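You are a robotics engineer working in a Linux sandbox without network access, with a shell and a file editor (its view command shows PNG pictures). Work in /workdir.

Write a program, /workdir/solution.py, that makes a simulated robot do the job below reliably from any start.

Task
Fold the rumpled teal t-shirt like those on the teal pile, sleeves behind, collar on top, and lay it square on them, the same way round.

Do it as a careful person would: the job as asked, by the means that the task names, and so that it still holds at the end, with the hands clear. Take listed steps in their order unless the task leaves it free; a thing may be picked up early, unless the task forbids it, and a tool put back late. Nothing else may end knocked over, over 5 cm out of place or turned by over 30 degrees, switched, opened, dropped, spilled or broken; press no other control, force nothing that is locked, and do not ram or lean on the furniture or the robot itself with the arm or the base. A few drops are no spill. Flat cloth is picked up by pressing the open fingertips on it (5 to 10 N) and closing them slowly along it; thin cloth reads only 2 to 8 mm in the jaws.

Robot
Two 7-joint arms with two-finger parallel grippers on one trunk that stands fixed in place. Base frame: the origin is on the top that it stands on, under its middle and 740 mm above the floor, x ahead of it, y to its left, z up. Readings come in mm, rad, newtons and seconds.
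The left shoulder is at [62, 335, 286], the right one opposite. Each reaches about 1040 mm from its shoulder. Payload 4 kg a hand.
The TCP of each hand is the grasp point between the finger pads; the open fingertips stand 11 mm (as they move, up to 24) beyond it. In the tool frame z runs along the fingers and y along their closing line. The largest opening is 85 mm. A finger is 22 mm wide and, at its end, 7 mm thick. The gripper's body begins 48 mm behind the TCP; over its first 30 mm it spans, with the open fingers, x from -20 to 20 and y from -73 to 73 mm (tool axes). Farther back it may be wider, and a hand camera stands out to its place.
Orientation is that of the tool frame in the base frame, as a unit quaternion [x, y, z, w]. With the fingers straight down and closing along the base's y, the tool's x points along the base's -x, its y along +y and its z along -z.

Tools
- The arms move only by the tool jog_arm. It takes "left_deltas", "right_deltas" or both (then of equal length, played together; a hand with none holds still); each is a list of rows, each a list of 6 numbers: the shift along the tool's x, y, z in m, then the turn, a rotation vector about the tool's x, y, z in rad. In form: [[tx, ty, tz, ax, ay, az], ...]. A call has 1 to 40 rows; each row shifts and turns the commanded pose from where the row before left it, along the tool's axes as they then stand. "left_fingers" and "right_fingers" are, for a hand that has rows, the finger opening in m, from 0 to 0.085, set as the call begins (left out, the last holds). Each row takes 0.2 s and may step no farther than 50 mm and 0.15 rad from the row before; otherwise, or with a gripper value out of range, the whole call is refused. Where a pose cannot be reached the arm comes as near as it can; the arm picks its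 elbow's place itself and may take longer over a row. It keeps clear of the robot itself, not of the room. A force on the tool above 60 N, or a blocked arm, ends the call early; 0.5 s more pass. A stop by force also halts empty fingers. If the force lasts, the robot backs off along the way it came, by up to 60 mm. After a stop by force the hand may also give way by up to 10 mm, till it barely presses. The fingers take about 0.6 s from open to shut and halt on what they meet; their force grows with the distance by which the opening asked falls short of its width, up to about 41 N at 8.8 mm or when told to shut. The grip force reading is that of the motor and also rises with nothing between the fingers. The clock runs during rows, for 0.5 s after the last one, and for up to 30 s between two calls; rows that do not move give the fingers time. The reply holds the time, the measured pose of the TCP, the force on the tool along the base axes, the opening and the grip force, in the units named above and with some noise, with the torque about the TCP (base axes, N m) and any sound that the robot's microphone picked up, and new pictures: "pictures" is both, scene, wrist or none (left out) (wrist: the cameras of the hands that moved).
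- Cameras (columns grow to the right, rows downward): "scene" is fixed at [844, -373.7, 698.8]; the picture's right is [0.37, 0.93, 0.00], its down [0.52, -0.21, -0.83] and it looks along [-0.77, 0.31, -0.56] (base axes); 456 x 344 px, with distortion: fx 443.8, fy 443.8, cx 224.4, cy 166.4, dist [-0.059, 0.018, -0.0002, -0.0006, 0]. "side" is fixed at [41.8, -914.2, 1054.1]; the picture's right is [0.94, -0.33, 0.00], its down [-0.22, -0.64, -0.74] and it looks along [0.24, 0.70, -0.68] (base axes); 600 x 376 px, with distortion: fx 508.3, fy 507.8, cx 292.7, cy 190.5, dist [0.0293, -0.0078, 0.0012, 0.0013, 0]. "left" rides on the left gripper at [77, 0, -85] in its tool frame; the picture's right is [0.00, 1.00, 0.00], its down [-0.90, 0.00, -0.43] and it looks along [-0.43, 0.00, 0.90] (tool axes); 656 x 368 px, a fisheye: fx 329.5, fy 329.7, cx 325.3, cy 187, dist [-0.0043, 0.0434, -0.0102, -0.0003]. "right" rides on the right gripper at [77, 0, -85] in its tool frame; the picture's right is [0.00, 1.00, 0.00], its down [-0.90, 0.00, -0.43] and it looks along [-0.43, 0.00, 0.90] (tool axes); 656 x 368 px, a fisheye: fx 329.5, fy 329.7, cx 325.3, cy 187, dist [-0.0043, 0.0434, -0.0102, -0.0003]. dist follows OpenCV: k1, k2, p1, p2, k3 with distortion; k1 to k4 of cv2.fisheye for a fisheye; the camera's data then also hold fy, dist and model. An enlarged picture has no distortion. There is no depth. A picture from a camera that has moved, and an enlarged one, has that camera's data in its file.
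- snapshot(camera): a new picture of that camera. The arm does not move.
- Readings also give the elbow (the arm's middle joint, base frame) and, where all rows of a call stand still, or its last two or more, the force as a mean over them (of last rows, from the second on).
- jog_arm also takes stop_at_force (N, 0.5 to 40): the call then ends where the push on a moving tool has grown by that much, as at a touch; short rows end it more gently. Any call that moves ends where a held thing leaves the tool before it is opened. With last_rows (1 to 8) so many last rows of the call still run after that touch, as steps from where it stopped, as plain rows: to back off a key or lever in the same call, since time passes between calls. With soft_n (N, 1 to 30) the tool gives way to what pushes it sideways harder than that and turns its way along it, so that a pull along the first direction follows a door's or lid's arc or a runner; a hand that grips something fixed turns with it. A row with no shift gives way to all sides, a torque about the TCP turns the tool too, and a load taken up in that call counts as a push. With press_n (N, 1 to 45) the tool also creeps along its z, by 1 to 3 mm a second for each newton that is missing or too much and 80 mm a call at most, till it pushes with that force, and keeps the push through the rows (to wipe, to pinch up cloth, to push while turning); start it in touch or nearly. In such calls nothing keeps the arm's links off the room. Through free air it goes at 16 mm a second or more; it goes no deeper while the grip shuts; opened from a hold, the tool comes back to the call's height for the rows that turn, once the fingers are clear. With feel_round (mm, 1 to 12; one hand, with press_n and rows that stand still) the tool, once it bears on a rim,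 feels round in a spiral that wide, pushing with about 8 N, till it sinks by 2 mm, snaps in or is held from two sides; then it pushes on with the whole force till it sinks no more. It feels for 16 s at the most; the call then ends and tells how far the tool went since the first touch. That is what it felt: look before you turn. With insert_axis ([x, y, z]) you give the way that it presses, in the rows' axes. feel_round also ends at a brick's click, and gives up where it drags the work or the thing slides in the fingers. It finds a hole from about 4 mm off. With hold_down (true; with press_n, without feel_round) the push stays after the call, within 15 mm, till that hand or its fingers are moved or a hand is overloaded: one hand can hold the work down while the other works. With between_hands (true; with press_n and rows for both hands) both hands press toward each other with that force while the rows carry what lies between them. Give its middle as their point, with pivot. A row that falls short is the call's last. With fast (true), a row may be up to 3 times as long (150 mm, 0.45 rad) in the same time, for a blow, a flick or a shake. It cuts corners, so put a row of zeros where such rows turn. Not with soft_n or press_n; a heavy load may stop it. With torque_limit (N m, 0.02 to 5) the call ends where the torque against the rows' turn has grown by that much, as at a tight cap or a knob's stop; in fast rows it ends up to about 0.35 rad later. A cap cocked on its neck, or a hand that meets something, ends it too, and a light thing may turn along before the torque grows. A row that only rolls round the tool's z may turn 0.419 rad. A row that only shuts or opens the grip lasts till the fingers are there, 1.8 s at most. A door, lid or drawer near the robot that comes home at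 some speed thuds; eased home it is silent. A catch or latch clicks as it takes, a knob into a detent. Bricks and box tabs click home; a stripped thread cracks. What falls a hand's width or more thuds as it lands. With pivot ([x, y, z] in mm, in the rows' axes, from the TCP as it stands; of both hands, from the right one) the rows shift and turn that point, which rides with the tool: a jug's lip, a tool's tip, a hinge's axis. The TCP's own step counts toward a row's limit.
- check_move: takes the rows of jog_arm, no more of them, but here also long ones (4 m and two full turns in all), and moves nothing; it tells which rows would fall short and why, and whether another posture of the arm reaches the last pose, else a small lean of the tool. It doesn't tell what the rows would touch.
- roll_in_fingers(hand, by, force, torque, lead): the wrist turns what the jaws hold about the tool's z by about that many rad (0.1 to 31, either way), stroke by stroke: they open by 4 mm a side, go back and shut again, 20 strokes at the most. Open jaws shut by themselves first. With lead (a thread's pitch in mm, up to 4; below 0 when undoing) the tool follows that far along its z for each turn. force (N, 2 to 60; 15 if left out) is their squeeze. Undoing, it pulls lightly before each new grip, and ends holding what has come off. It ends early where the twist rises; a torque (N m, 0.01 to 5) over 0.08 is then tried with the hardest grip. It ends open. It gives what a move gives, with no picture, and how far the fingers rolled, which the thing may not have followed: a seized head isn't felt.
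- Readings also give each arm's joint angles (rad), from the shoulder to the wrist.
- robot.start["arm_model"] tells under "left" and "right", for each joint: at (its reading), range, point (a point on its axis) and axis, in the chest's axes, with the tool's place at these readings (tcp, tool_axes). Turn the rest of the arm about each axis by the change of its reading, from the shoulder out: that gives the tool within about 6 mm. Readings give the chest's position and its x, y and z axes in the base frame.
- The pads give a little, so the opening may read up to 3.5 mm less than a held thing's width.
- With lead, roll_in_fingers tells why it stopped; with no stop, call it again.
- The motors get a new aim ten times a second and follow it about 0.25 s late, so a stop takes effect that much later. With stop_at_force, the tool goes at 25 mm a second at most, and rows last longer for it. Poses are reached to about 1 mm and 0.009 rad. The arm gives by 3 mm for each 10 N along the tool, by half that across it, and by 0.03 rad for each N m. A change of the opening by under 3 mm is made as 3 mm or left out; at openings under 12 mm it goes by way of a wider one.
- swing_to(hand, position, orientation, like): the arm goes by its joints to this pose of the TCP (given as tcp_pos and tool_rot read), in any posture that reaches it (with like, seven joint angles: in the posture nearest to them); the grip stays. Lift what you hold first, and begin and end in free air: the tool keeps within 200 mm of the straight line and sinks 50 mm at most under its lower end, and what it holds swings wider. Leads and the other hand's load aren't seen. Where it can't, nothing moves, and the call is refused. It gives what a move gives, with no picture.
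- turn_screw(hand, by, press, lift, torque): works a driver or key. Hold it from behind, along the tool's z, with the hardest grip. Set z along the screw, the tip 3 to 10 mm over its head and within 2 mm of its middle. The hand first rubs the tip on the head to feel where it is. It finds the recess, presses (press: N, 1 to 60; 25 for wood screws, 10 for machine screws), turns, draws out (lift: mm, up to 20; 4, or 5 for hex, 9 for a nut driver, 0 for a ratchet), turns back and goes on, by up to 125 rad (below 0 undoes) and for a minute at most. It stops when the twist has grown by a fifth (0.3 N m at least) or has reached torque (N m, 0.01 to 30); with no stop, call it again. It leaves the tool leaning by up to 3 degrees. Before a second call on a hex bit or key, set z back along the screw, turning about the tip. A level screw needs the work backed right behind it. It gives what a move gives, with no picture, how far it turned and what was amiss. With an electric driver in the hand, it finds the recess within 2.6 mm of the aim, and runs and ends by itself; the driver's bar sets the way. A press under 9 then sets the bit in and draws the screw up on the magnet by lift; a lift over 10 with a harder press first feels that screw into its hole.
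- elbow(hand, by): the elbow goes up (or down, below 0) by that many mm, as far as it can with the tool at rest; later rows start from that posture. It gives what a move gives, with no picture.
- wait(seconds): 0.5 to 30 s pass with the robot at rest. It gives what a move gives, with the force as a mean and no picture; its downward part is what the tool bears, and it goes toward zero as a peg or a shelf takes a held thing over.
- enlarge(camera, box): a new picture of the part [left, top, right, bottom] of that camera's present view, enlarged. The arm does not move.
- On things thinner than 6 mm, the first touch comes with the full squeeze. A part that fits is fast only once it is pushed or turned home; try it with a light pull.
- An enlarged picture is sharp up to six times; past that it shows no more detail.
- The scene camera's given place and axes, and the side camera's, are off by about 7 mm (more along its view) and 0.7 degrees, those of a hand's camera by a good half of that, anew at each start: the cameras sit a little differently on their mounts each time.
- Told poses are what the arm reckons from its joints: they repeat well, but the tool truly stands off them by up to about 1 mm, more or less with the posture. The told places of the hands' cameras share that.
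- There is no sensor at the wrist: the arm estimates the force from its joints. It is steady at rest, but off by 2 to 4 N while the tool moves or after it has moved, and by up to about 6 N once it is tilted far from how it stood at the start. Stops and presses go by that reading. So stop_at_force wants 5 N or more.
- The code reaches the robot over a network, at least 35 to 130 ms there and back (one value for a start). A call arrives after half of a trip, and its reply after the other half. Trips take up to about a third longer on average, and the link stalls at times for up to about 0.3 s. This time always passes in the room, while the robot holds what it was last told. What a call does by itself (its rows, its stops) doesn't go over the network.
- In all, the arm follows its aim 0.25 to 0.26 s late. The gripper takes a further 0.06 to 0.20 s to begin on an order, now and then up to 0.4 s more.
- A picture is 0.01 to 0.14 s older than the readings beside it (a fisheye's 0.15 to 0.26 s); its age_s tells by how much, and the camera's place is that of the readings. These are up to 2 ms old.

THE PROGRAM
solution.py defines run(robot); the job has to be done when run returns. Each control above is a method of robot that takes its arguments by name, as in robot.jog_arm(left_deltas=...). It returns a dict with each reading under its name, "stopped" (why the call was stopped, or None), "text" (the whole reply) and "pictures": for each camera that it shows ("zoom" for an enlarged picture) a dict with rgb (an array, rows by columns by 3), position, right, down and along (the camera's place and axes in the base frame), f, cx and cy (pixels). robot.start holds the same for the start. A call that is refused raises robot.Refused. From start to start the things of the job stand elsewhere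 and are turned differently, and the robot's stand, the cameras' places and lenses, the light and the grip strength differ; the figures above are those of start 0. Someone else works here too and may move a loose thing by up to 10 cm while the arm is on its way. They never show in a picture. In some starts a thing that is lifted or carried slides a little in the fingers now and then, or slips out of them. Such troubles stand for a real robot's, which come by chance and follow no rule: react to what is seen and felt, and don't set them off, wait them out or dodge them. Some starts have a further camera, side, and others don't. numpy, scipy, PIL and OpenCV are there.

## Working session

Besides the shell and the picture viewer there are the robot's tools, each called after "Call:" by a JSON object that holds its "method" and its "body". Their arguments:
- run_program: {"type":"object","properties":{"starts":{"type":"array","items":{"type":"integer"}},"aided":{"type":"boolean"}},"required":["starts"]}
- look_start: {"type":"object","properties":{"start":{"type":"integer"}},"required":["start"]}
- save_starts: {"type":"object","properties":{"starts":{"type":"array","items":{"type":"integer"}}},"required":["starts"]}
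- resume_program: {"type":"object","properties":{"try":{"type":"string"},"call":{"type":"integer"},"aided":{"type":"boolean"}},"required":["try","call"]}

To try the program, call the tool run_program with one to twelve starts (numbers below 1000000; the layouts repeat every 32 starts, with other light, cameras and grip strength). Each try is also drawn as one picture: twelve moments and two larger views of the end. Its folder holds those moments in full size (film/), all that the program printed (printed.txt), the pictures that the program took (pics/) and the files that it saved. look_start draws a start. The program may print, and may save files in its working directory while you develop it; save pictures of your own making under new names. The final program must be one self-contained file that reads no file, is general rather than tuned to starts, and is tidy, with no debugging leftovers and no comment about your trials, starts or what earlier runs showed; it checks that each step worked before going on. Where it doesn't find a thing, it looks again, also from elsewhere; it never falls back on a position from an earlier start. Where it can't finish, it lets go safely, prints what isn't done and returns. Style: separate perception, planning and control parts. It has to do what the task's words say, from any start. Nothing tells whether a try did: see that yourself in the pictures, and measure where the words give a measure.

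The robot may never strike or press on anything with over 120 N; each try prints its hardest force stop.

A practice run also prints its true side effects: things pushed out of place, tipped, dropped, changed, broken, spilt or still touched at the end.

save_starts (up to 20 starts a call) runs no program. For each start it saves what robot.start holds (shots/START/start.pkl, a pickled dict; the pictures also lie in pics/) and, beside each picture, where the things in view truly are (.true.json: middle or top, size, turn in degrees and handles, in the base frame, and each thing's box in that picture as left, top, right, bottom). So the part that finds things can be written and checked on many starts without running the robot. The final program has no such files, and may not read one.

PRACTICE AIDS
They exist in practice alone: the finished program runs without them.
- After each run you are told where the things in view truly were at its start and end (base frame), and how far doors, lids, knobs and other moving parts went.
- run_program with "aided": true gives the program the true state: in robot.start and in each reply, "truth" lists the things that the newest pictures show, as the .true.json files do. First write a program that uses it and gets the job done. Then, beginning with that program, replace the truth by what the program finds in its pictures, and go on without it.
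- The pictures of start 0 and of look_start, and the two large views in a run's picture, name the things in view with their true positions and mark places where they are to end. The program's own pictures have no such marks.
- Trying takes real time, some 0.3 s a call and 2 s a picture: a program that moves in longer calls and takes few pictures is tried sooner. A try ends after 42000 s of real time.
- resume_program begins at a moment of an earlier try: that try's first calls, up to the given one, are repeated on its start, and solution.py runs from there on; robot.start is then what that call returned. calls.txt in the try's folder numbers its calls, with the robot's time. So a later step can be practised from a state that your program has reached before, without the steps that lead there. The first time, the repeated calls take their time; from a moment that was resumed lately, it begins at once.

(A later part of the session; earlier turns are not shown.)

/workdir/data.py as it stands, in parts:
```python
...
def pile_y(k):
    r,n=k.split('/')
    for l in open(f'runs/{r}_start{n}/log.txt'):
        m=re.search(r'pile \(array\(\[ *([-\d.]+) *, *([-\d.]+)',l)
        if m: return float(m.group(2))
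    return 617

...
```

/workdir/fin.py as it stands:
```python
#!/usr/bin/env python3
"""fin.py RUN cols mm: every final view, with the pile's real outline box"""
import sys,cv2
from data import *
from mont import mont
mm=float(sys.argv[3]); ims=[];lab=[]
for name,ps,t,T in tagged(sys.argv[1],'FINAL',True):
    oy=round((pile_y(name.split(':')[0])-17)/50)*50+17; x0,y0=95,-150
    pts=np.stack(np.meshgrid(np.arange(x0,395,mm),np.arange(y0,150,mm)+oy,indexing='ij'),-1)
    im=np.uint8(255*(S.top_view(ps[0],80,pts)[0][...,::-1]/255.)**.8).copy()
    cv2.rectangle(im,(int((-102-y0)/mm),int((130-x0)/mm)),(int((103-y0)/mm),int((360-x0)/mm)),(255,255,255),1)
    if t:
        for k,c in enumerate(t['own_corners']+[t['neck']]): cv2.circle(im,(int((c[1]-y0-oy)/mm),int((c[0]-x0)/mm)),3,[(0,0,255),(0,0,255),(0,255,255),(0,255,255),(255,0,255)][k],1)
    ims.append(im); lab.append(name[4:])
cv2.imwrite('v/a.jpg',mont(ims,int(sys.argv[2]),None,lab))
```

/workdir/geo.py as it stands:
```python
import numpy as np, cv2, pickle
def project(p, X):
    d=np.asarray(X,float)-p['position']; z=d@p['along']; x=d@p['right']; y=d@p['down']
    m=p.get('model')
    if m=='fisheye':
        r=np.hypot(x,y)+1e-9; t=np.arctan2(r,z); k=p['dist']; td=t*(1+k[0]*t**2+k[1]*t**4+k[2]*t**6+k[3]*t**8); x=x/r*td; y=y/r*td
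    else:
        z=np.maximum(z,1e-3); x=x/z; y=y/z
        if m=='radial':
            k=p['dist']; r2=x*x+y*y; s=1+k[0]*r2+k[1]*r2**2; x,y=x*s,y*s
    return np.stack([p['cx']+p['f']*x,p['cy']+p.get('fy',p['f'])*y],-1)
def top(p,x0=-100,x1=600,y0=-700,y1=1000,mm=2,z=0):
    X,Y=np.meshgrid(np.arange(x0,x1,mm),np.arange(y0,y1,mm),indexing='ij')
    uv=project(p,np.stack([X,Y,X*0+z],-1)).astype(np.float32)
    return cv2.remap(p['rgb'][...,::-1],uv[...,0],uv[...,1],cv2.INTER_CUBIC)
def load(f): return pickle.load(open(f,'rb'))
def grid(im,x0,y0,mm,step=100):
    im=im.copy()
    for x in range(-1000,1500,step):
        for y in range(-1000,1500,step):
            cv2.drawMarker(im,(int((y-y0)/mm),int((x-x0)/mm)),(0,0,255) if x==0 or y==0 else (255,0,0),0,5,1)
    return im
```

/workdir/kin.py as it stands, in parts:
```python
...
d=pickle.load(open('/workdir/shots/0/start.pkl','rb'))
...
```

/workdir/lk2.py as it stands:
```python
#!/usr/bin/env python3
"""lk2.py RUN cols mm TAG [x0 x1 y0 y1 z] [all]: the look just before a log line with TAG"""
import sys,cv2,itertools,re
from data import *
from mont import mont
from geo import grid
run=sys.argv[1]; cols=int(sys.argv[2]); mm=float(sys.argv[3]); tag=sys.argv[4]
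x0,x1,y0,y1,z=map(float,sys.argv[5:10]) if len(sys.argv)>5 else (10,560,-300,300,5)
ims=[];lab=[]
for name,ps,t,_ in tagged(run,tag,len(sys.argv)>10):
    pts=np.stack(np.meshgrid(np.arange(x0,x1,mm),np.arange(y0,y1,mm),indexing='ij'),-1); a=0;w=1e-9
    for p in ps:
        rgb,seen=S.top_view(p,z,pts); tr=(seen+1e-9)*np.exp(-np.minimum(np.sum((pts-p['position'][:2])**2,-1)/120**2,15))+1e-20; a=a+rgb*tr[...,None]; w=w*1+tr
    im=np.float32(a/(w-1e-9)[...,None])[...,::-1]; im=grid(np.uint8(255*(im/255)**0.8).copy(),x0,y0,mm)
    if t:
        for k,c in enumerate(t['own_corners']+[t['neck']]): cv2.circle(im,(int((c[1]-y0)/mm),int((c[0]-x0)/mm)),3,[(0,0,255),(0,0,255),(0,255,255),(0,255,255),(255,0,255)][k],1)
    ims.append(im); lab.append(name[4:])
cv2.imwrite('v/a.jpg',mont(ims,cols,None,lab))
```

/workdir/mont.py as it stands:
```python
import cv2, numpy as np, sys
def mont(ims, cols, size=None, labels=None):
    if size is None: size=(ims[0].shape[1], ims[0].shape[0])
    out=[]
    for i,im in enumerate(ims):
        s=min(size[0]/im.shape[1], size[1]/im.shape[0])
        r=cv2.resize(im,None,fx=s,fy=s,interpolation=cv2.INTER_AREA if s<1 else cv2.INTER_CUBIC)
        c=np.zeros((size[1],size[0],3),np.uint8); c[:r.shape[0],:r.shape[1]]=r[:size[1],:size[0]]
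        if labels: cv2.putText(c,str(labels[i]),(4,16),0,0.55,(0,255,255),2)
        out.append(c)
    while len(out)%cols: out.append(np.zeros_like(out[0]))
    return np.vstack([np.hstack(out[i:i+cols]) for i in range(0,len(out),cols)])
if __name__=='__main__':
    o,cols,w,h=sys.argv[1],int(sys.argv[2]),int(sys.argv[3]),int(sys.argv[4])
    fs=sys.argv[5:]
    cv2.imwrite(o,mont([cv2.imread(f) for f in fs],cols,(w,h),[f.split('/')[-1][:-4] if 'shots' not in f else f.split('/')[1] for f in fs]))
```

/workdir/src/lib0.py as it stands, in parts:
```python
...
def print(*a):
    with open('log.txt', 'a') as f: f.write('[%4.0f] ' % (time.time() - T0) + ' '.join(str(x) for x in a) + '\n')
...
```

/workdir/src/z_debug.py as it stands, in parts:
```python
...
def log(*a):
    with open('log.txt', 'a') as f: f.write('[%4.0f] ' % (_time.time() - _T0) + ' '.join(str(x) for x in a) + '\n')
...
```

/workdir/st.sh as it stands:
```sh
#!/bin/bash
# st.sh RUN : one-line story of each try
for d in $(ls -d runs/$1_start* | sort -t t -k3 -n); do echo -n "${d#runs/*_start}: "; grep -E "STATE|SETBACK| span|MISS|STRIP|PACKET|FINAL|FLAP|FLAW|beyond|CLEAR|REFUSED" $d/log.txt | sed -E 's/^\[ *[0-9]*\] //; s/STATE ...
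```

Call:
{"method": "run_program", "body": {"starts": [27,59,91,123,155,187,18,20,50,52,82,84], "aided": true}}

```text
start 27: the program ran to its end; ended at 242 s after 122 calls; force stops 0; side effects: none; picture: runs/029_start27/film.png
truly, at the start (base frame, mm): teal t-shirt middle [139.0, -77.0, 33.0], its own corners (two of the hem, then the upper outer ends) [[119.0, -124.0, 35.0], [107.0, -102.0, 1.0], [141.0, -36.0, 1.0], [178.0, -190.0, 11.0]], the middle of its top edge [202.0, -75.0, 2.0], 18% lying open
truly, at the end (base frame, mm): teal t-shirt middle [354.0, 58.0, 14.0], its own corners (two of the hem, then the upper outer ends) [[241.0, 37.0, 9.0], [267.0, 73.0, 16.0], [353.0, 201.0, 9.0], [399.0, 35.0, 9.0]], the middle of its top edge [231.0, 22.0, 7.0], 30% lying open
Not done: the teal t-shirt does not lie neatly folded on its pile (it is not folded to the size of those on the pile).

start 59: the program ran to its end; ended at 344 s after 163 calls; force stops 0; side effects: none; picture: runs/029_start59/film.png
truly, at the start (base frame, mm): teal t-shirt middle [139.0, -77.0, 33.0], its own corners (two of the hem, then the upper outer ends) [[119.0, -124.0, 35.0], [107.0, -102.0, 1.0], [141.0, -36.0, 1.0], [178.0, -190.0, 11.0]], the middle of its top edge [202.0, -75.0, 2.0], 18% lying open
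truly, at the end (base frame, mm): teal t-shirt middle [146.0, -710.0, 75.0], its own corners (two of the hem, then the upper outer ends) [[263.0, -685.0, 64.0], [261.0, -726.0, 72.0], [112.0, -774.0, 71.0], [93.0, -673.0, 72.0]], the middle of its top edge [262.0, -702.0, 64.0], 27% lying open; folded teal t-shirt middle [156.0, -717.0, 52.0], turned -90.0 degrees

start 91: the program ran to its end; ended at 289 s after 150 calls; force stops 0; side effects: none; picture: runs/029_start91/film.png
truly, at the start (base frame, mm): teal t-shirt middle [139.0, -77.0, 33.0], its own corners (two of the hem, then the upper outer ends) [[119.0, -124.0, 35.0], [107.0, -102.0, 1.0], [141.0, -36.0, 1.0], [178.0, -190.0, 11.0]], the middle of its top edge [202.0, -75.0, 2.0], 18% lying open
truly, at the end (base frame, mm): teal t-shirt middle [355.0, 11.0, 14.0], its own corners (two of the hem, then the upper outer ends) [[252.0, -45.0, 14.0], [224.0, -5.0, 13.0], [377.0, 79.0, 13.0], [420.0, -14.0, 9.0]], the middle of its top edge [242.0, -42.0, 12.0], 28% lying open
Not done: the teal t-shirt does not lie neatly folded on its pile (it could not be turned the same way round as the pile).

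start 123: the program ran to its end; ended at 246 s after 122 calls; force stops 0; side effects: none; picture: runs/029_start123/film.png
truly, at the start (base frame, mm): teal t-shirt middle [139.0, -77.0, 33.0], its own corners (two of the hem, then the upper outer ends) [[119.0, -124.0, 35.0], [107.0, -102.0, 1.0], [141.0, -36.0, 1.0], [178.0, -190.0, 11.0]], the middle of its top edge [202.0, -75.0, 2.0], 18% lying open
truly, at the end (base frame, mm): teal t-shirt middle [354.0, 18.0, 15.0], its own corners (two of the hem, then the upper outer ends) [[256.0, 13.0, 14.0], [242.0, 29.0, 10.0], [370.0, 141.0, 1.0], [403.0, -37.0, 10.0]], the middle of its top edge [224.0, 13.0, 2.0], 28% lying open
Not done: the teal t-shirt does not lie neatly folded on its pile (it is not folded to the size of those on the pile).

start 155: the program ran to its end; ended at 367 s after 177 calls; force stops 0; side effects: none; picture: runs/029_start155/film.png
truly, at the start (base frame, mm): teal t-shirt middle [139.0, -77.0, 33.0], its own corners (two of the hem, then the upper outer ends) [[119.0, -124.0, 35.0], [107.0, -102.0, 1.0], [141.0, -36.0, 1.0], [178.0, -190.0, 11.0]], the middle of its top edge [202.0, -75.0, 2.0], 18% lying open
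truly, at the end (base frame, mm): teal t-shirt middle [148.0, -709.0, 74.0], its own corners (two of the hem, then the upper outer ends) [[273.0, -694.0, 68.0], [265.0, -734.0, 72.0], [97.0, -774.0, 71.0], [115.0, -663.0, 71.0]], the middle of its top edge [257.0, -718.0, 71.0], 28% lying open; folded teal t-shirt middle [156.0, -717.0, 52.0], turned -90.0 degrees

start 187: the program ran to its end; ended at 250 s after 122 calls; force stops 0; side effects: none; picture: runs/029_start187/film.png
truly, at the start (base frame, mm): teal t-shirt middle [139.0, -77.0, 33.0], its own corners (two of the hem, then the upper outer ends) [[119.0, -124.0, 35.0], [107.0, -102.0, 1.0], [141.0, -36.0, 1.0], [178.0, -190.0, 11.0]], the middle of its top edge [202.0, -75.0, 2.0], 18% lying open
truly, at the end (base frame, mm): teal t-shirt middle [356.0, 21.0, 14.0], its own corners (two of the hem, then the upper outer ends) [[242.0, 2.0, 14.0], [237.0, 40.0, 13.0], [378.0, 156.0, 1.0], [404.0, -11.0, 14.0]], the middle of its top edge [228.0, 12.0, 9.0], 28% lying open
Not done: the teal t-shirt does not lie neatly folded on its pile (it is not folded to the size of those on the pile).

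start 18: the program ran to its end; ended at 298 s after 144 calls; force stops 0; side effects: none; picture: runs/029_start18/film.png
truly, at the start (base frame, mm): teal t-shirt middle [257.0, -147.0, 33.0], its own corners (two of the hem, then the upper outer ends) [[265.0, -96.0, 35.0], [282.0, -114.0, 1.0], [265.0, -186.0, 1.0], [191.0, -46.0, 11.0]], the middle of its top edge [196.0, -164.0, 2.0], 18% lying open
truly, at the end (base frame, mm): teal t-shirt middle [200.0, 575.0, 76.0], its own corners (two of the hem, then the upper outer ends) [[137.0, 578.0, 76.0], [133.0, 578.0, 79.0], [220.0, 572.0, 77.0], [244.0, 557.0, 78.0]], the middle of its top edge [105.0, 560.0, 64.0], 24% lying open; folded teal t-shirt middle [195.0, 567.0, 52.0], turned 90.0 degrees

start 20: the program ran to its end; ended at 339 s after 157 calls; force stops 0; side effects: none; picture: runs/029_start20/film.png
truly, at the start (base frame, mm): teal t-shirt middle [236.0, 18.0, 33.0], its own corners (two of the hem, then the upper outer ends) [[268.0, 59.0, 35.0], [274.0, 35.0, 1.0], [223.0, -20.0, 1.0], [228.0, 138.0, 11.0]], the middle of its top edge [174.0, 34.0, 2.0], 18% lying open
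truly, at the end (base frame, mm): teal t-shirt middle [202.0, 673.0, 76.0], its own corners (two of the hem, then the upper outer ends) [[130.0, 673.0, 76.0], [145.0, 674.0, 79.0], [227.0, 732.0, 70.0], [239.0, 659.0, 68.0]], the middle of its top edge [90.0, 658.0, 64.0], 26% lying open; folded teal t-shirt middle [195.0, 667.0, 52.0], turned 90.0 degrees; folded teal t-shirt middle [190.0, 673.0, 31.0], turned 91.0 degrees

start 50: the program ran to its end; ended at 291 s after 144 calls; force stops 0; side effects: none; picture: runs/029_start50/film.png
truly, at the start (base frame, mm): teal t-shirt middle [257.0, -147.0, 33.0], its own corners (two of the hem, then the upper outer ends) [[265.0, -96.0, 35.0], [282.0, -114.0, 1.0], [265.0, -186.0, 1.0], [191.0, -46.0, 11.0]], the middle of its top edge [196.0, -164.0, 2.0], 18% lying open
truly, at the end (base frame, mm): teal t-shirt middle [203.0, 568.0, 76.0], its own corners (two of the hem, then the upper outer ends) [[175.0, 555.0, 70.0], [170.0, 577.0, 79.0], [196.0, 634.0, 73.0], [217.0, 524.0, 71.0]], the middle of its top edge [82.0, 573.0, 64.0], 27% lying open; folded teal t-shirt middle [194.0, 567.0, 52.0], turned 90.0 degrees

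start 52: the program ran to its end; ended at 322 s after 157 calls; force stops 0; side effects: none; picture: runs/029_start52/film.png
truly, at the start (base frame, mm): teal t-shirt middle [236.0, 18.0, 33.0], its own corners (two of the hem, then the upper outer ends) [[268.0, 59.0, 35.0], [274.0, 35.0, 1.0], [223.0, -20.0, 1.0], [228.0, 138.0, 11.0]], the middle of its top edge [174.0, 34.0, 2.0], 18% lying open
truly, at the end (base frame, mm): teal t-shirt middle [202.0, 671.0, 76.0], its own corners (two of the hem, then the upper outer ends) [[148.0, 673.0, 77.0], [198.0, 686.0, 78.0], [246.0, 715.0, 75.0], [233.0, 643.0, 72.0]], the middle of its top edge [87.0, 667.0, 64.0], 25% lying open; folded teal t-shirt middle [195.0, 667.0, 52.0], turned 90.0 degrees

start 82: the program ran to its end; ended at 292 s after 146 calls; force stops 0; side effects: none; picture: runs/029_start82/film.png
truly, at the start (base frame, mm): teal t-shirt middle [257.0, -147.0, 33.0], its own corners (two of the hem, then the upper outer ends) [[265.0, -96.0, 35.0], [282.0, -114.0, 1.0], [265.0, -186.0, 1.0], [191.0, -46.0, 11.0]], the middle of its top edge [196.0, -164.0, 2.0], 18% lying open
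truly, at the end (base frame, mm): teal t-shirt middle [204.0, 568.0, 76.0], its own corners (two of the hem, then the upper outer ends) [[118.0, 536.0, 70.0], [147.0, 609.0, 69.0], [206.0, 617.0, 72.0], [232.0, 516.0, 71.0]], the middle of its top edge [88.0, 558.0, 64.0], 26% lying open; folded teal t-shirt middle [195.0, 567.0, 52.0], turned 90.0 degrees

start 84: the program ran to its end; ended at 304 s after 164 calls; force stops 0; side effects: none; picture: runs/029_start84/film.png
truly, at the start (base frame, mm): teal t-shirt middle [236.0, 18.0, 33.0], its own corners (two of the hem, then the upper outer ends) [[268.0, 59.0, 35.0], [274.0, 35.0, 1.0], [223.0, -20.0, 1.0], [228.0, 138.0, 11.0]], the middle of its top edge [174.0, 34.0, 2.0], 18% lying open
truly, at the end (base frame, mm): teal t-shirt middle [207.0, -69.0, 9.0], its own corners (two of the hem, then the upper outer ends) [[373.0, 125.0, 10.0], [396.0, -203.0, 13.0], [150.0, -184.0, 28.0], [211.0, 156.0, 5.0]], the middle of its top edge [226.0, -117.0, 6.0], 56% lying open
Not done: the teal t-shirt does not lie neatly folded on its pile (the shirt could not be spread).
```

```bash
cd /workdir && cp -r src old/src_029 && sed -i 's/STATE|SETBACK| span/STATE|TURNUP|TWIST|SETBACK| span/' st.sh && ./st.sh 029; grep -h -E "wall \[|edge Table" runs/029_start{27,59,18,20}/log.txt | sed 's/np.float64//g' | cut -c1-220; R=029_start27,029_start59,029_start91,029_start123,029_start155,029_start187; ./lk2.py $R 8 3.0 'STATE (st|re|tu|la)|STRIP|PACKET' 20 600 -300 300 5 all
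```

```text
18: he dr s564 st h328,-2 TURNUP 155 84 LAID(a154 m1.3 x48 0.6° 355x438 p0) Fl Fr STRIP(0.6° 182x433 .92) PACKET(-1.0° 206x217 .84) FINAL(4.4° 209x225 .81) off [4.9 4.9] beyond [ 4.7 1. -6.4 -4.9] height 87.0 54.0 creases 336.0 300.0 emblem [ 5.3 -5.2] 
20: he dr s546 st s545 re h336,-2 TURNUP 145 84 LAID(a151 m1.8 x49 1.0° 353x440 p0) Fl Fr STRIP(0.0° 188x434 .92) PACKET(-2.2° 204x232 .91) FINAL(-1.7° 219x231 .88) off [-0.6 4.1] beyond [ 9.4 -0.5 -0.4 -0.5] height 83.0 56.0 creases 924.0 132.0 emblem [ 1.4 -3.8] 
27: he dr s505 st h331,-5 LAID(a166 m1.5 x46 4.5° 347x481 p0) Fl Fr STRIP(10.1° 200x496 .90) PACKET(10.2° 269x244 .77) X[it is not folded to the size of those on the pile] 
50: he dr s541 st h329,-0 TURNUP 165 95 LAID(a150 m2.1 x51 -0.8° 351x430 p0) Fl Fr STRIP(0.0° 190x426 .92) PACKET(0.0° 206x232 .89) FINAL(0.0° 222x233 .87) off [-0.2 -1.9] beyond [3.1 1.1 6.9 1.5] height 80.0 52.0 creases 56.0 64.0 emblem [-0.2 -1.1] 
52: he dr s570 st s515 re h331,-1 TURNUP 165 84 LAID(a149 m1.6 x45 1.1° 348x426 p0) Fl Fr STRIP(0.6° 190x429 .92) PACKET(2.0° 203x223 .86) FINAL(5.4° 212x236 .87) off [-0.9 1.9] beyond [9.5 0.5 1.5 4.7] height 80.0 56.0 creases 1352.0 252.0 emblem [ 18.8 -13.2] 
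59: he dr s515 st h338,-5 LAID(a172 m0.9 x56 3.7° 349x480 p0) Fl Fr STRIP(5.7° 194x494 .91) PACKET(5.0° 216x230 .87) TWIST 173.41821718215942 5 PACKET(161.6° 201x241 .85) TWIST 16.86290740966797 8 PACKET(174.0° 209x238 .85) FINAL(-177.5° 222x233 .87) off [2.6 4.4] beyond [1.2 3.6 8.3 4.6] height 82.0 56.0 creases 1972.0 824.0 emblem [-6.6 2.9] 
82: he dr s507 st h336,1 TURNUP 165 84 LAID(a154 m1.6 x47 -0.8° 351x432 p0) Fl Fr STRIP(0.3° 193x423 .93) PACKET(-0.2° 209x223 .87) FINAL(0.0° 210x229 .87) off [ 2.4 -1.9] beyond [-2.9 1. 1. -3.7] height 82.0 52.0 creases 92.0 124.0 emblem [-6.6 10. ] 
84: he dr s519 st s513 re h336,-4 MISS 1 re h339,-2 MISS 2 re h343,-0 MISS 0 X[the cloth could not be pinched] he dr MISS 1 dr s570 st s461 X[the shirt could not be spread] 
91: he dr s504 st h331,-7 LAID(a162 m1.2 x49 0.7° 343x481 p0) Fl Fr STRIP(1.0° 209x488 .91) PACKET(0.7° 220x237 .91) TWIST 177.5078148841858 3 PACKET(108.6° 218x242 .88) TWIST 69.63466835021973 5 PACKET(-29.0° 219x236 .85) TWIST -152.78428268432617 8 PACKET(24.9° 222x235 .90) X[it could not be turned the same way round as the pile] 
123: he dr s525 st h333,-3 LAID(a168 m1.1 x46 0.1° 347x482 p0) Fl Fr STRIP(2.5° 195x497 .91) PACKET(4.1° 238x250 .82) X[it is not folded to the size of those on the pile] 
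155: he dr s558 st s527 re h327,-3 LAID(a166 m1.0 x49 1.0° 343x481 p0) Fl Fr STRIP(0.0° 206x495 .91) PACKET(1.4° 226x244 .88) TWIST 176.49384355545044 3 PACKET(126.2° 219x243 .85) TWIST 51.698631286621094 8 PACKET(171.8° 223x240 .85) FINAL(177.0° 236x232 .88) off [0.5 6.3] beyond [ 3.9 -0.5 17.6 1.4] height 81.0 57.0 creases 2556.0 664.0 emblem [-15.4 21.8] 
187: he dr s514 st h333,-5 LAID(a169 m1.1 x54 2.6° 344x480 p0) Fl Fr STRIP(3.3° 195x495 .94) PACKET(4.9° 242x243 .80) X[it is not folded to the size of those on the pile] 
[  35] wall [(0.33), (0.46), (0.49), (0.56), (0.71), (0.8), (0.65), (0.33), (0.02), (-0.12), (-0.14), (-0.12), (-0.08), (-0.04), (-0.01)] floor [(0.66), (0.68), (0.68), (0.68), (0.61), (0.32), (0.24)]
[  35] edge Table(edge=618.0, walled=np.True_, front=480.0) mount {'left': [-2.6, -3.6, -1.5, -3.7, -0.1, -5.6], 'right': [0.7, 1.0, -1.0, -8.8, -4.5, -4.1]}
[  36] wall [(0.16), (0.48), (0.53), (0.61), (0.74), (0.77), (0.54), (0.22), (-0.04), (-0.17), (-0.15), (-0.11), (-0.06), (-0.03), (0.0)] floor [(0.48), (0.5), (0.52), (0.54), (0.54), (0.44), (-0.0)]
[  36] edge Table(edge=619.0, walled=np.True_, front=480.0) mount {'left': [-2.2, 3.1, 10.0, 1.8, 4.5, -1.0], 'right': [1.3, 2.0, -6.8, -3.5, 8.5, 11.3]}
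[  36] wall [(0.49), (0.41), (0.23), (0.29), (0.16), (0.03), (-0.0), (-0.02), (-0.05), (-0.08), (-0.08), (-0.04), (-0.01), (0.02), (0.04)] floor [(0.67), (0.8), (0.87), (0.91), (0.91), (0.82), (0.73)]
[  36] edge Table(edge=431.0, walled=np.False_, front=431.0) mount {'left': [0.8, -4.4, 1.0, -4.0, 6.2, 3.3], 'right': [3.0, -1.9, 1.4, -3.8, 1.5, -0.4]}
[  37] wall [(0.08), (-0.26), (-0.29), (-0.4), (0.02), (0.0), (-0.01), (-0.01), (-0.01), (-0.01), (-0.0), (-0.0), (-0.01), (-0.0), (0.01)] floor [(0.79), (0.88), (0.91), (0.95), (0.9), (0.79), (0.7)]
[  37] edge Table(edge=433.0, walled=np.False_, front=433.0) mount {'left': [1.9, -5.9, 8.9, -4.8, -2.6, -6.8], 'right': [1.8, 2.2, 9.7, 1.9, 7.2, -4.6]}
```

View /workdir/v/a.jpg

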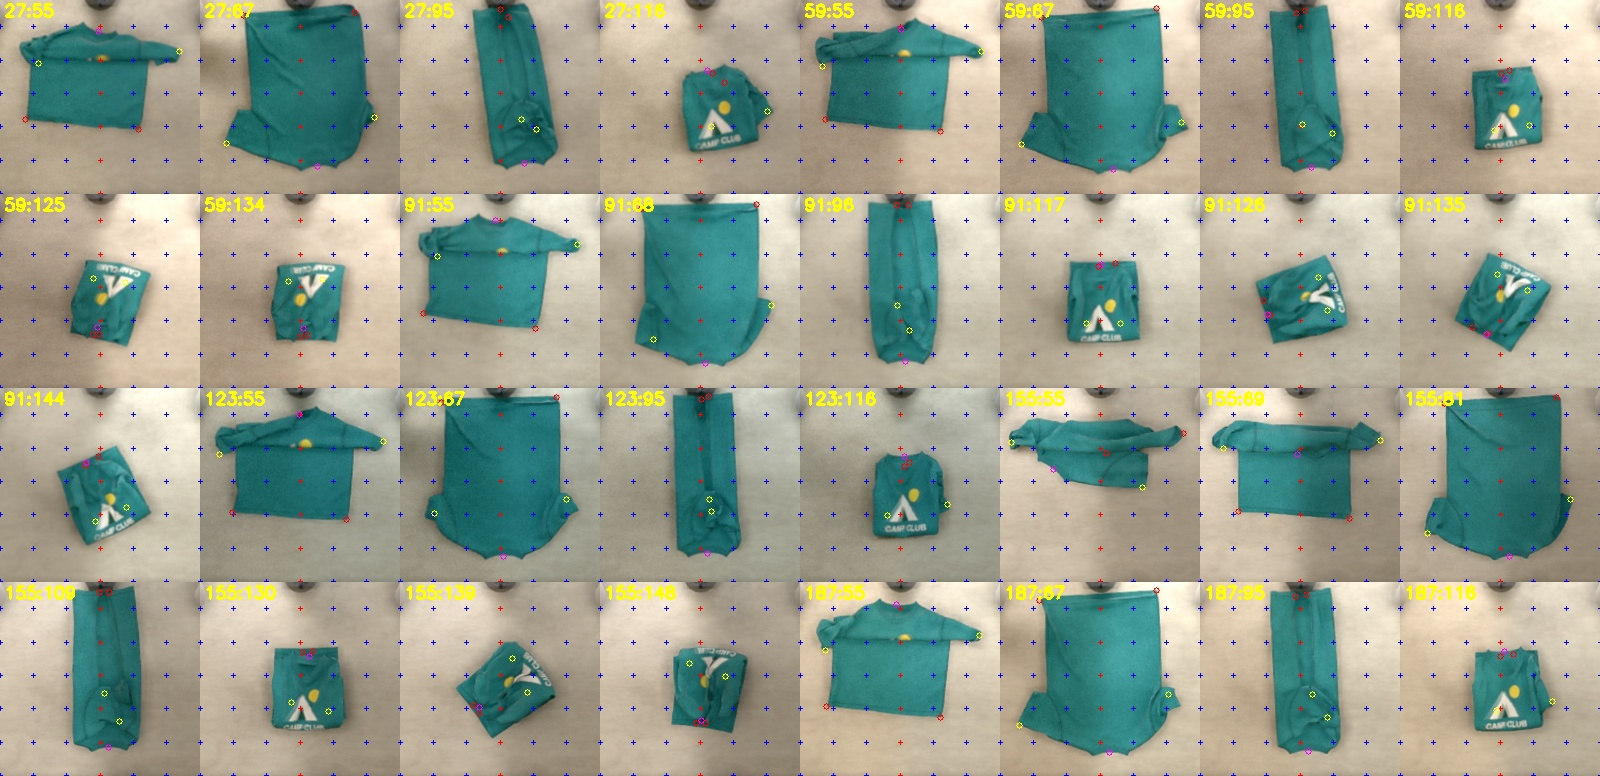

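```bash
cd /workdir && R=029_start27,029_start59,029_start91,029_start123,029_start155,029_start187; ./lk2.py $R 3 1.1 'STATE la|FLAP right .*array' 290 560 -280 280 5 all; cp v/a.jpg v/b.jpg
python3 - <<'E'
s=open('fin.py').read()
s=s.replace("oy=round((pile_y(name.split(':')[0])-17)/50)*50+17; x0,y0=95,-150","ox,oy=pile_xy(name.split(':')[0]); x0,y0=ox-150,-150").replace("np.arange(x0,395,mm)","np.arange(x0,x0+299.9,mm)").replace("(130-x0)","35").replace("(360-x0)","265")
open('fin.py','w').write(s)
s=open('data.py').read()
s+='''
def pile_xy(k):
    r,n=k.split('/')
    for l in open(f'runs/{r}_start{n}/log.txt'):
        m=re.search(r'pile \\(array\\(\\[ *([-\\d.]+) *, *([-\\d.]+)',l)
        if m: return float(m.group(1)),float(m.group(2))
'''
open('data.py','w').write(s)
E
./fin.py 029 4 0.9
```

```text
(no output)
```

View /workdir/v/b.jpg

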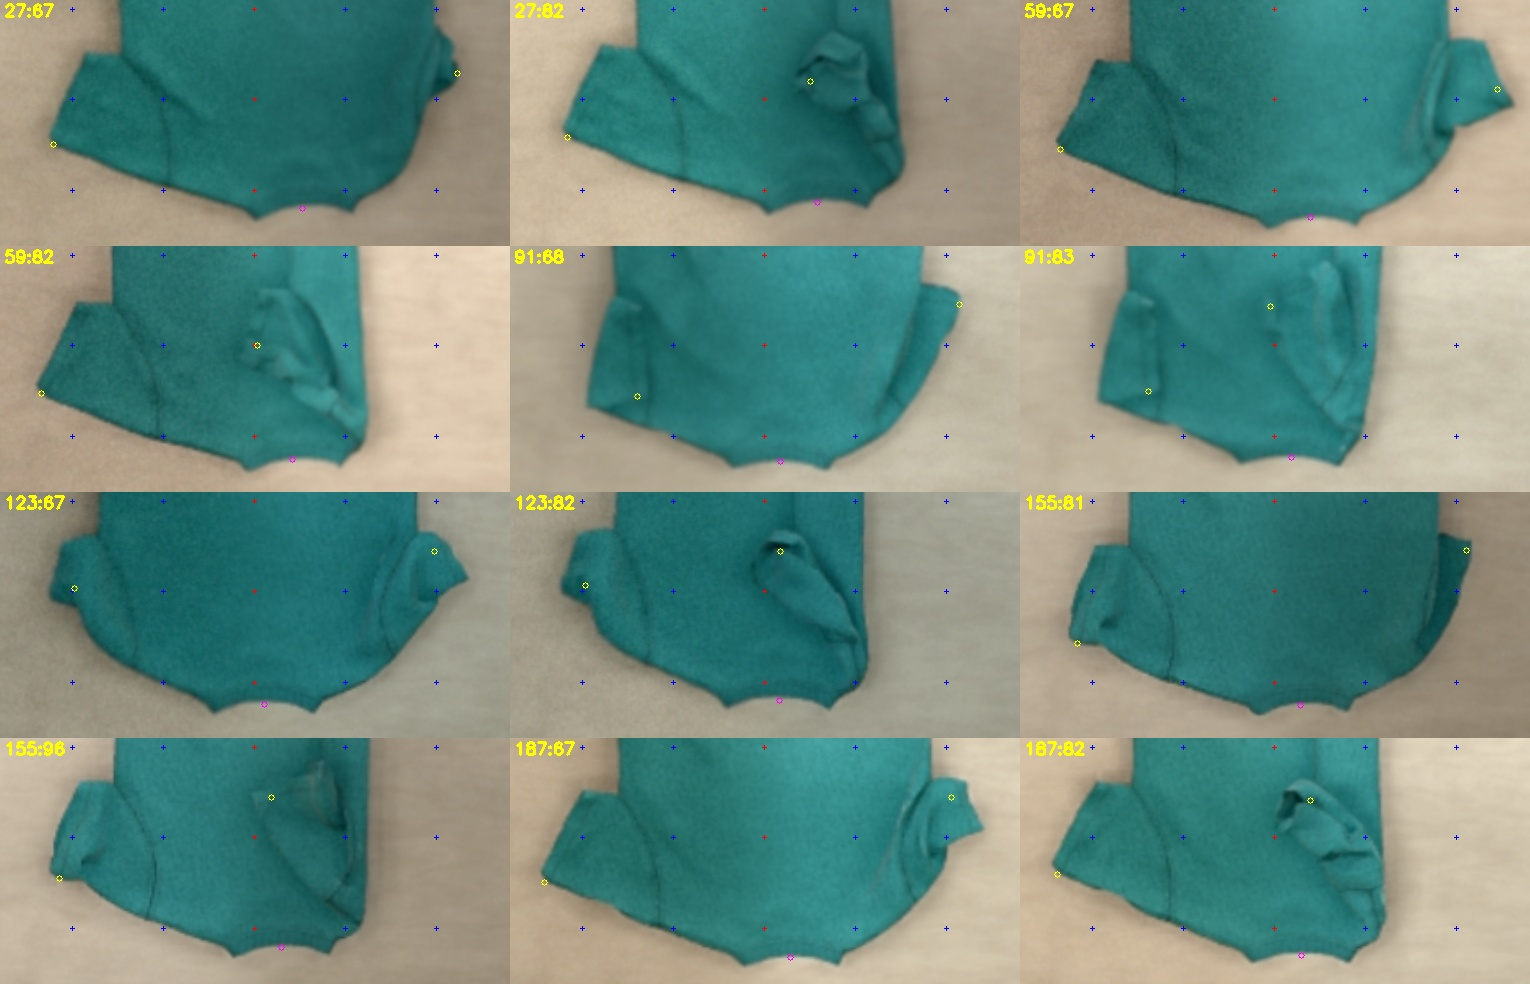

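View /workdir/v/a.jpg

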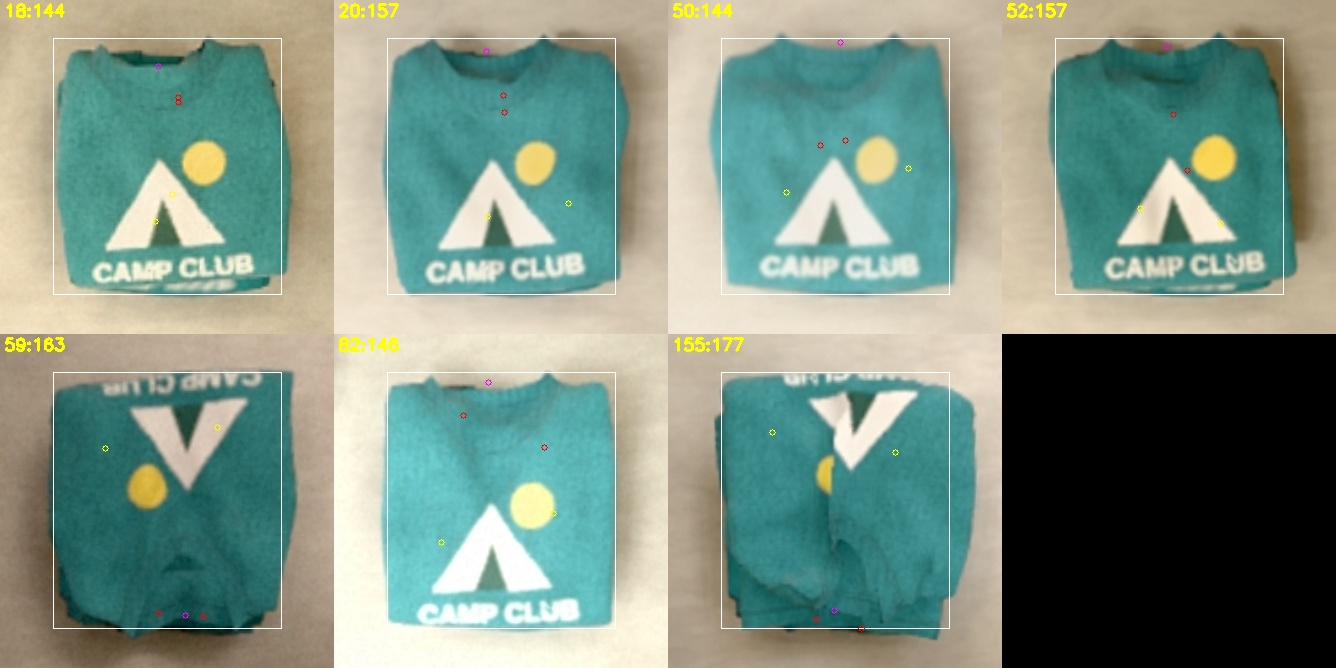

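```bash
cd /workdir && ./lk2.py 029_start84,029_start18,029_start20,029_start50,029_start52,029_start82 6 2.4 'STATE (st|re|tu)' 20 480 -320 320 5 all; grep -A9 "hem span" runs/029_start84/log.txt | sed -E 's/ q\[[^]]*\] e\[[^]]*\]//g' | cut -c1-200 | head -24; python3 -c "
from kin import d; import numpy as np; print(np.degrees(d['arm_model']['left']['range']).round())"
```

```text
[1022] hem span 336.8211641625677 turn -4.788510821744069
[1022] pinch {'left': array([450. , 123.2,  23.1, -94.6,  -0. ,  -0. ]), 'right': array([ 423.1, -198.5,   23.1,   85.4,    0. ,    0. ])}
[1024]   #71 jog_arm t=137.2 | l [451,126,114] F[1,-1,-1] w31.9 | r [422,-200,113] F[0,1,2] w32.5 
[1031]   #72 jog_arm t=138.5 | l [451,126,28] F[2,0,0] w31.9 | r [423,-200,28] F[1,1,0] w32.5 
[1048]   #73 jog_arm t=139.6 | l [452,125,25] F[2,0,9] w32.5 | r [423,-200,25] F[-2,0,10] w33.2 
[1066]   #74 jog_arm t=140.8 | l [451,126,18] F[2,0,0] w0.0 | r [423,-200,26] F[-2,1,6] w2.5 
[1090]   #75 jog_arm t=142.3 | l [452,126,19] F[4,0,1] w47.1 | r [423,-200,26] F[0,0,1] w44.8 
[1119]   #76 jog_arm t=144.5 | l [451,125,117] F[1,0,-1] w45.6 | r [423,-200,123] F[0,1,-1] w44.8 
[1119] MISS 1
[1123]   #77 jog_arm t=146.9 | l [246,148,550] F[1,-1,-1] w85.1 | r [246,-149,547] F[-1,0,1] w84.7 
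--
[1131] hem span 339.0879713697297 turn -2.15745425723145
[1131] pinch {'left': array([441.9, 131. ,  22. , -92. ,  -0. ,  -0. ]), 'right': array([ 429.6, -193.8,   22. ,   88. ,    0. ,    0. ])}
[1132]   #83 jog_arm t=156.3 | l [442,131,112] F[0,0,1] w42.0 | r [429,-193,112] F[0,0,0] w42.0 
[1142]   #84 jog_arm t=157.6 | l [442,132,27] F[1,1,1] w42.0 | r [429,-194,26] F[1,1,0] w42.0 
[1161]   #85 jog_arm t=158.8 | l [442,132,24] F[1,2,6] w42.4 | r [430,-194,24] F[0,1,8] w42.4 
[1186]   #86 jog_arm t=160.2 | l [442,132,22] F[0,-1,0] w0.0 | r [430,-193,26] F[1,2,7] w3.2 
[1209]   #87 jog_arm t=161.8 | l [443,132,23] F[1,0,3] w46.4 | r [430,-193,26] F[1,2,0] w45.2 
[1224]   #88 jog_arm t=163.1 | l [442,132,121] F[0,0,1] w45.6 | r [429,-194,124] F[1,-1,0] w45.2 
[1224] MISS 2
[1235]   #89 jog_arm t=165.6 | l [246,149,550] F[0,0,0] w85.1 | r [243,-150,547] F[0,-1,2] w85.1 
--
[1244] hem span 343.34570610988095 turn -0.4269785531327841
[1244] pinch {'left': array([435.9, 129.6,  20.4, -90.3,  -0. ,  -0. ]), 'right': array([ 433.4, -199.7,   20.4,   89.7,    0. ,    0. ])}
[[-175.  175.]
 [-126.  126.]
 [-175.  175.]
 [   2.  145.]
 [-175.  175.]
 [-117.  117.]
 [-175.  175.]]
```

View /workdir/v/a.jpg

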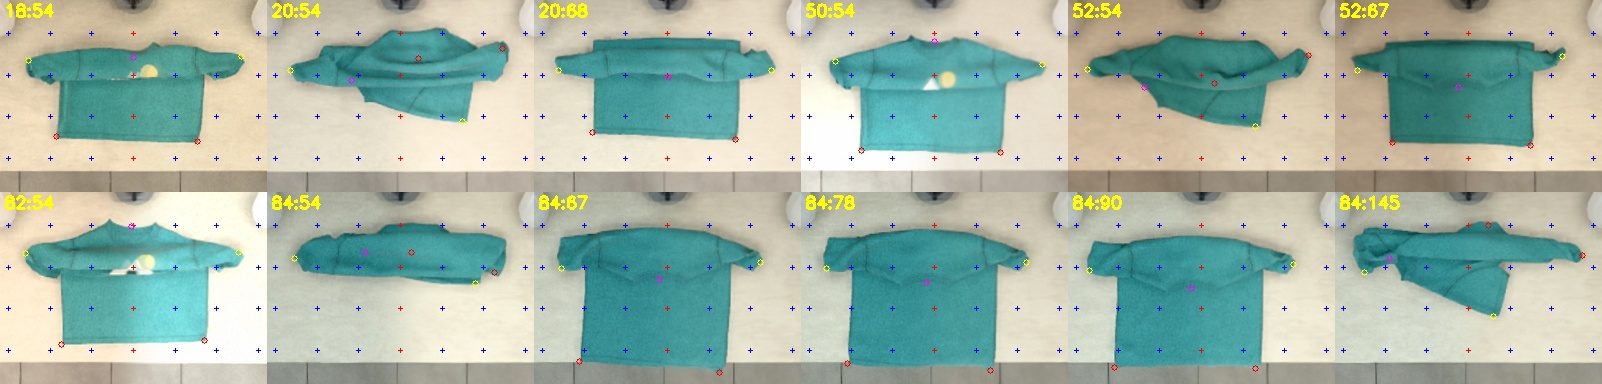

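```bash
cd /workdir && for k in 18 20 50 52 82; do echo $k $(grep -A8 -E "FLAP .*array" runs/029_start$k/log.txt | grep -E "FLAP|w[0-9]\.[0-9] " | sed -E 's/ q\[[^]]*\] e\[[^]]*\]//g; s/ F\[[^]]*\]//g; s/^\[ *[0-9]*\]//; s/#.*t=[0-9.]*//; s/FLAP.*//'); done; ./lk2.py 029_start18,029_start20,029_start50,029_start52,029_start82 10 1.6 'STRIP|PACKET' 20 480 -128 128 5 all
```

```text
18 | l [80,-154,28] w3.2 | r [361,-241,26] w2.9 | l [85,-25,36] w3.2 | r [358,65,38] w2.9
20 | l [83,-156,28] w3.2 | r [399,-214,27] w3.6 | l [87,-32,36] w3.2 | r [392,40,36] w3.2
50 | l [77,-154,28] w2.6 | r [375,-226,28] w2.0 | l [87,-38,36] w2.6 | r [378,22,37] w2.0
52 | l [78,-148,29] w3.2 | r [376,-204,28] w2.8 | l [84,-29,36] w3.2 | r [370,36,37] w2.8
82 | l [112,-162,26] w2.4 | r [374,-229,27] w3.2 | l [111,-40,37] w2.4 | r [376,22,36] w3.2
```

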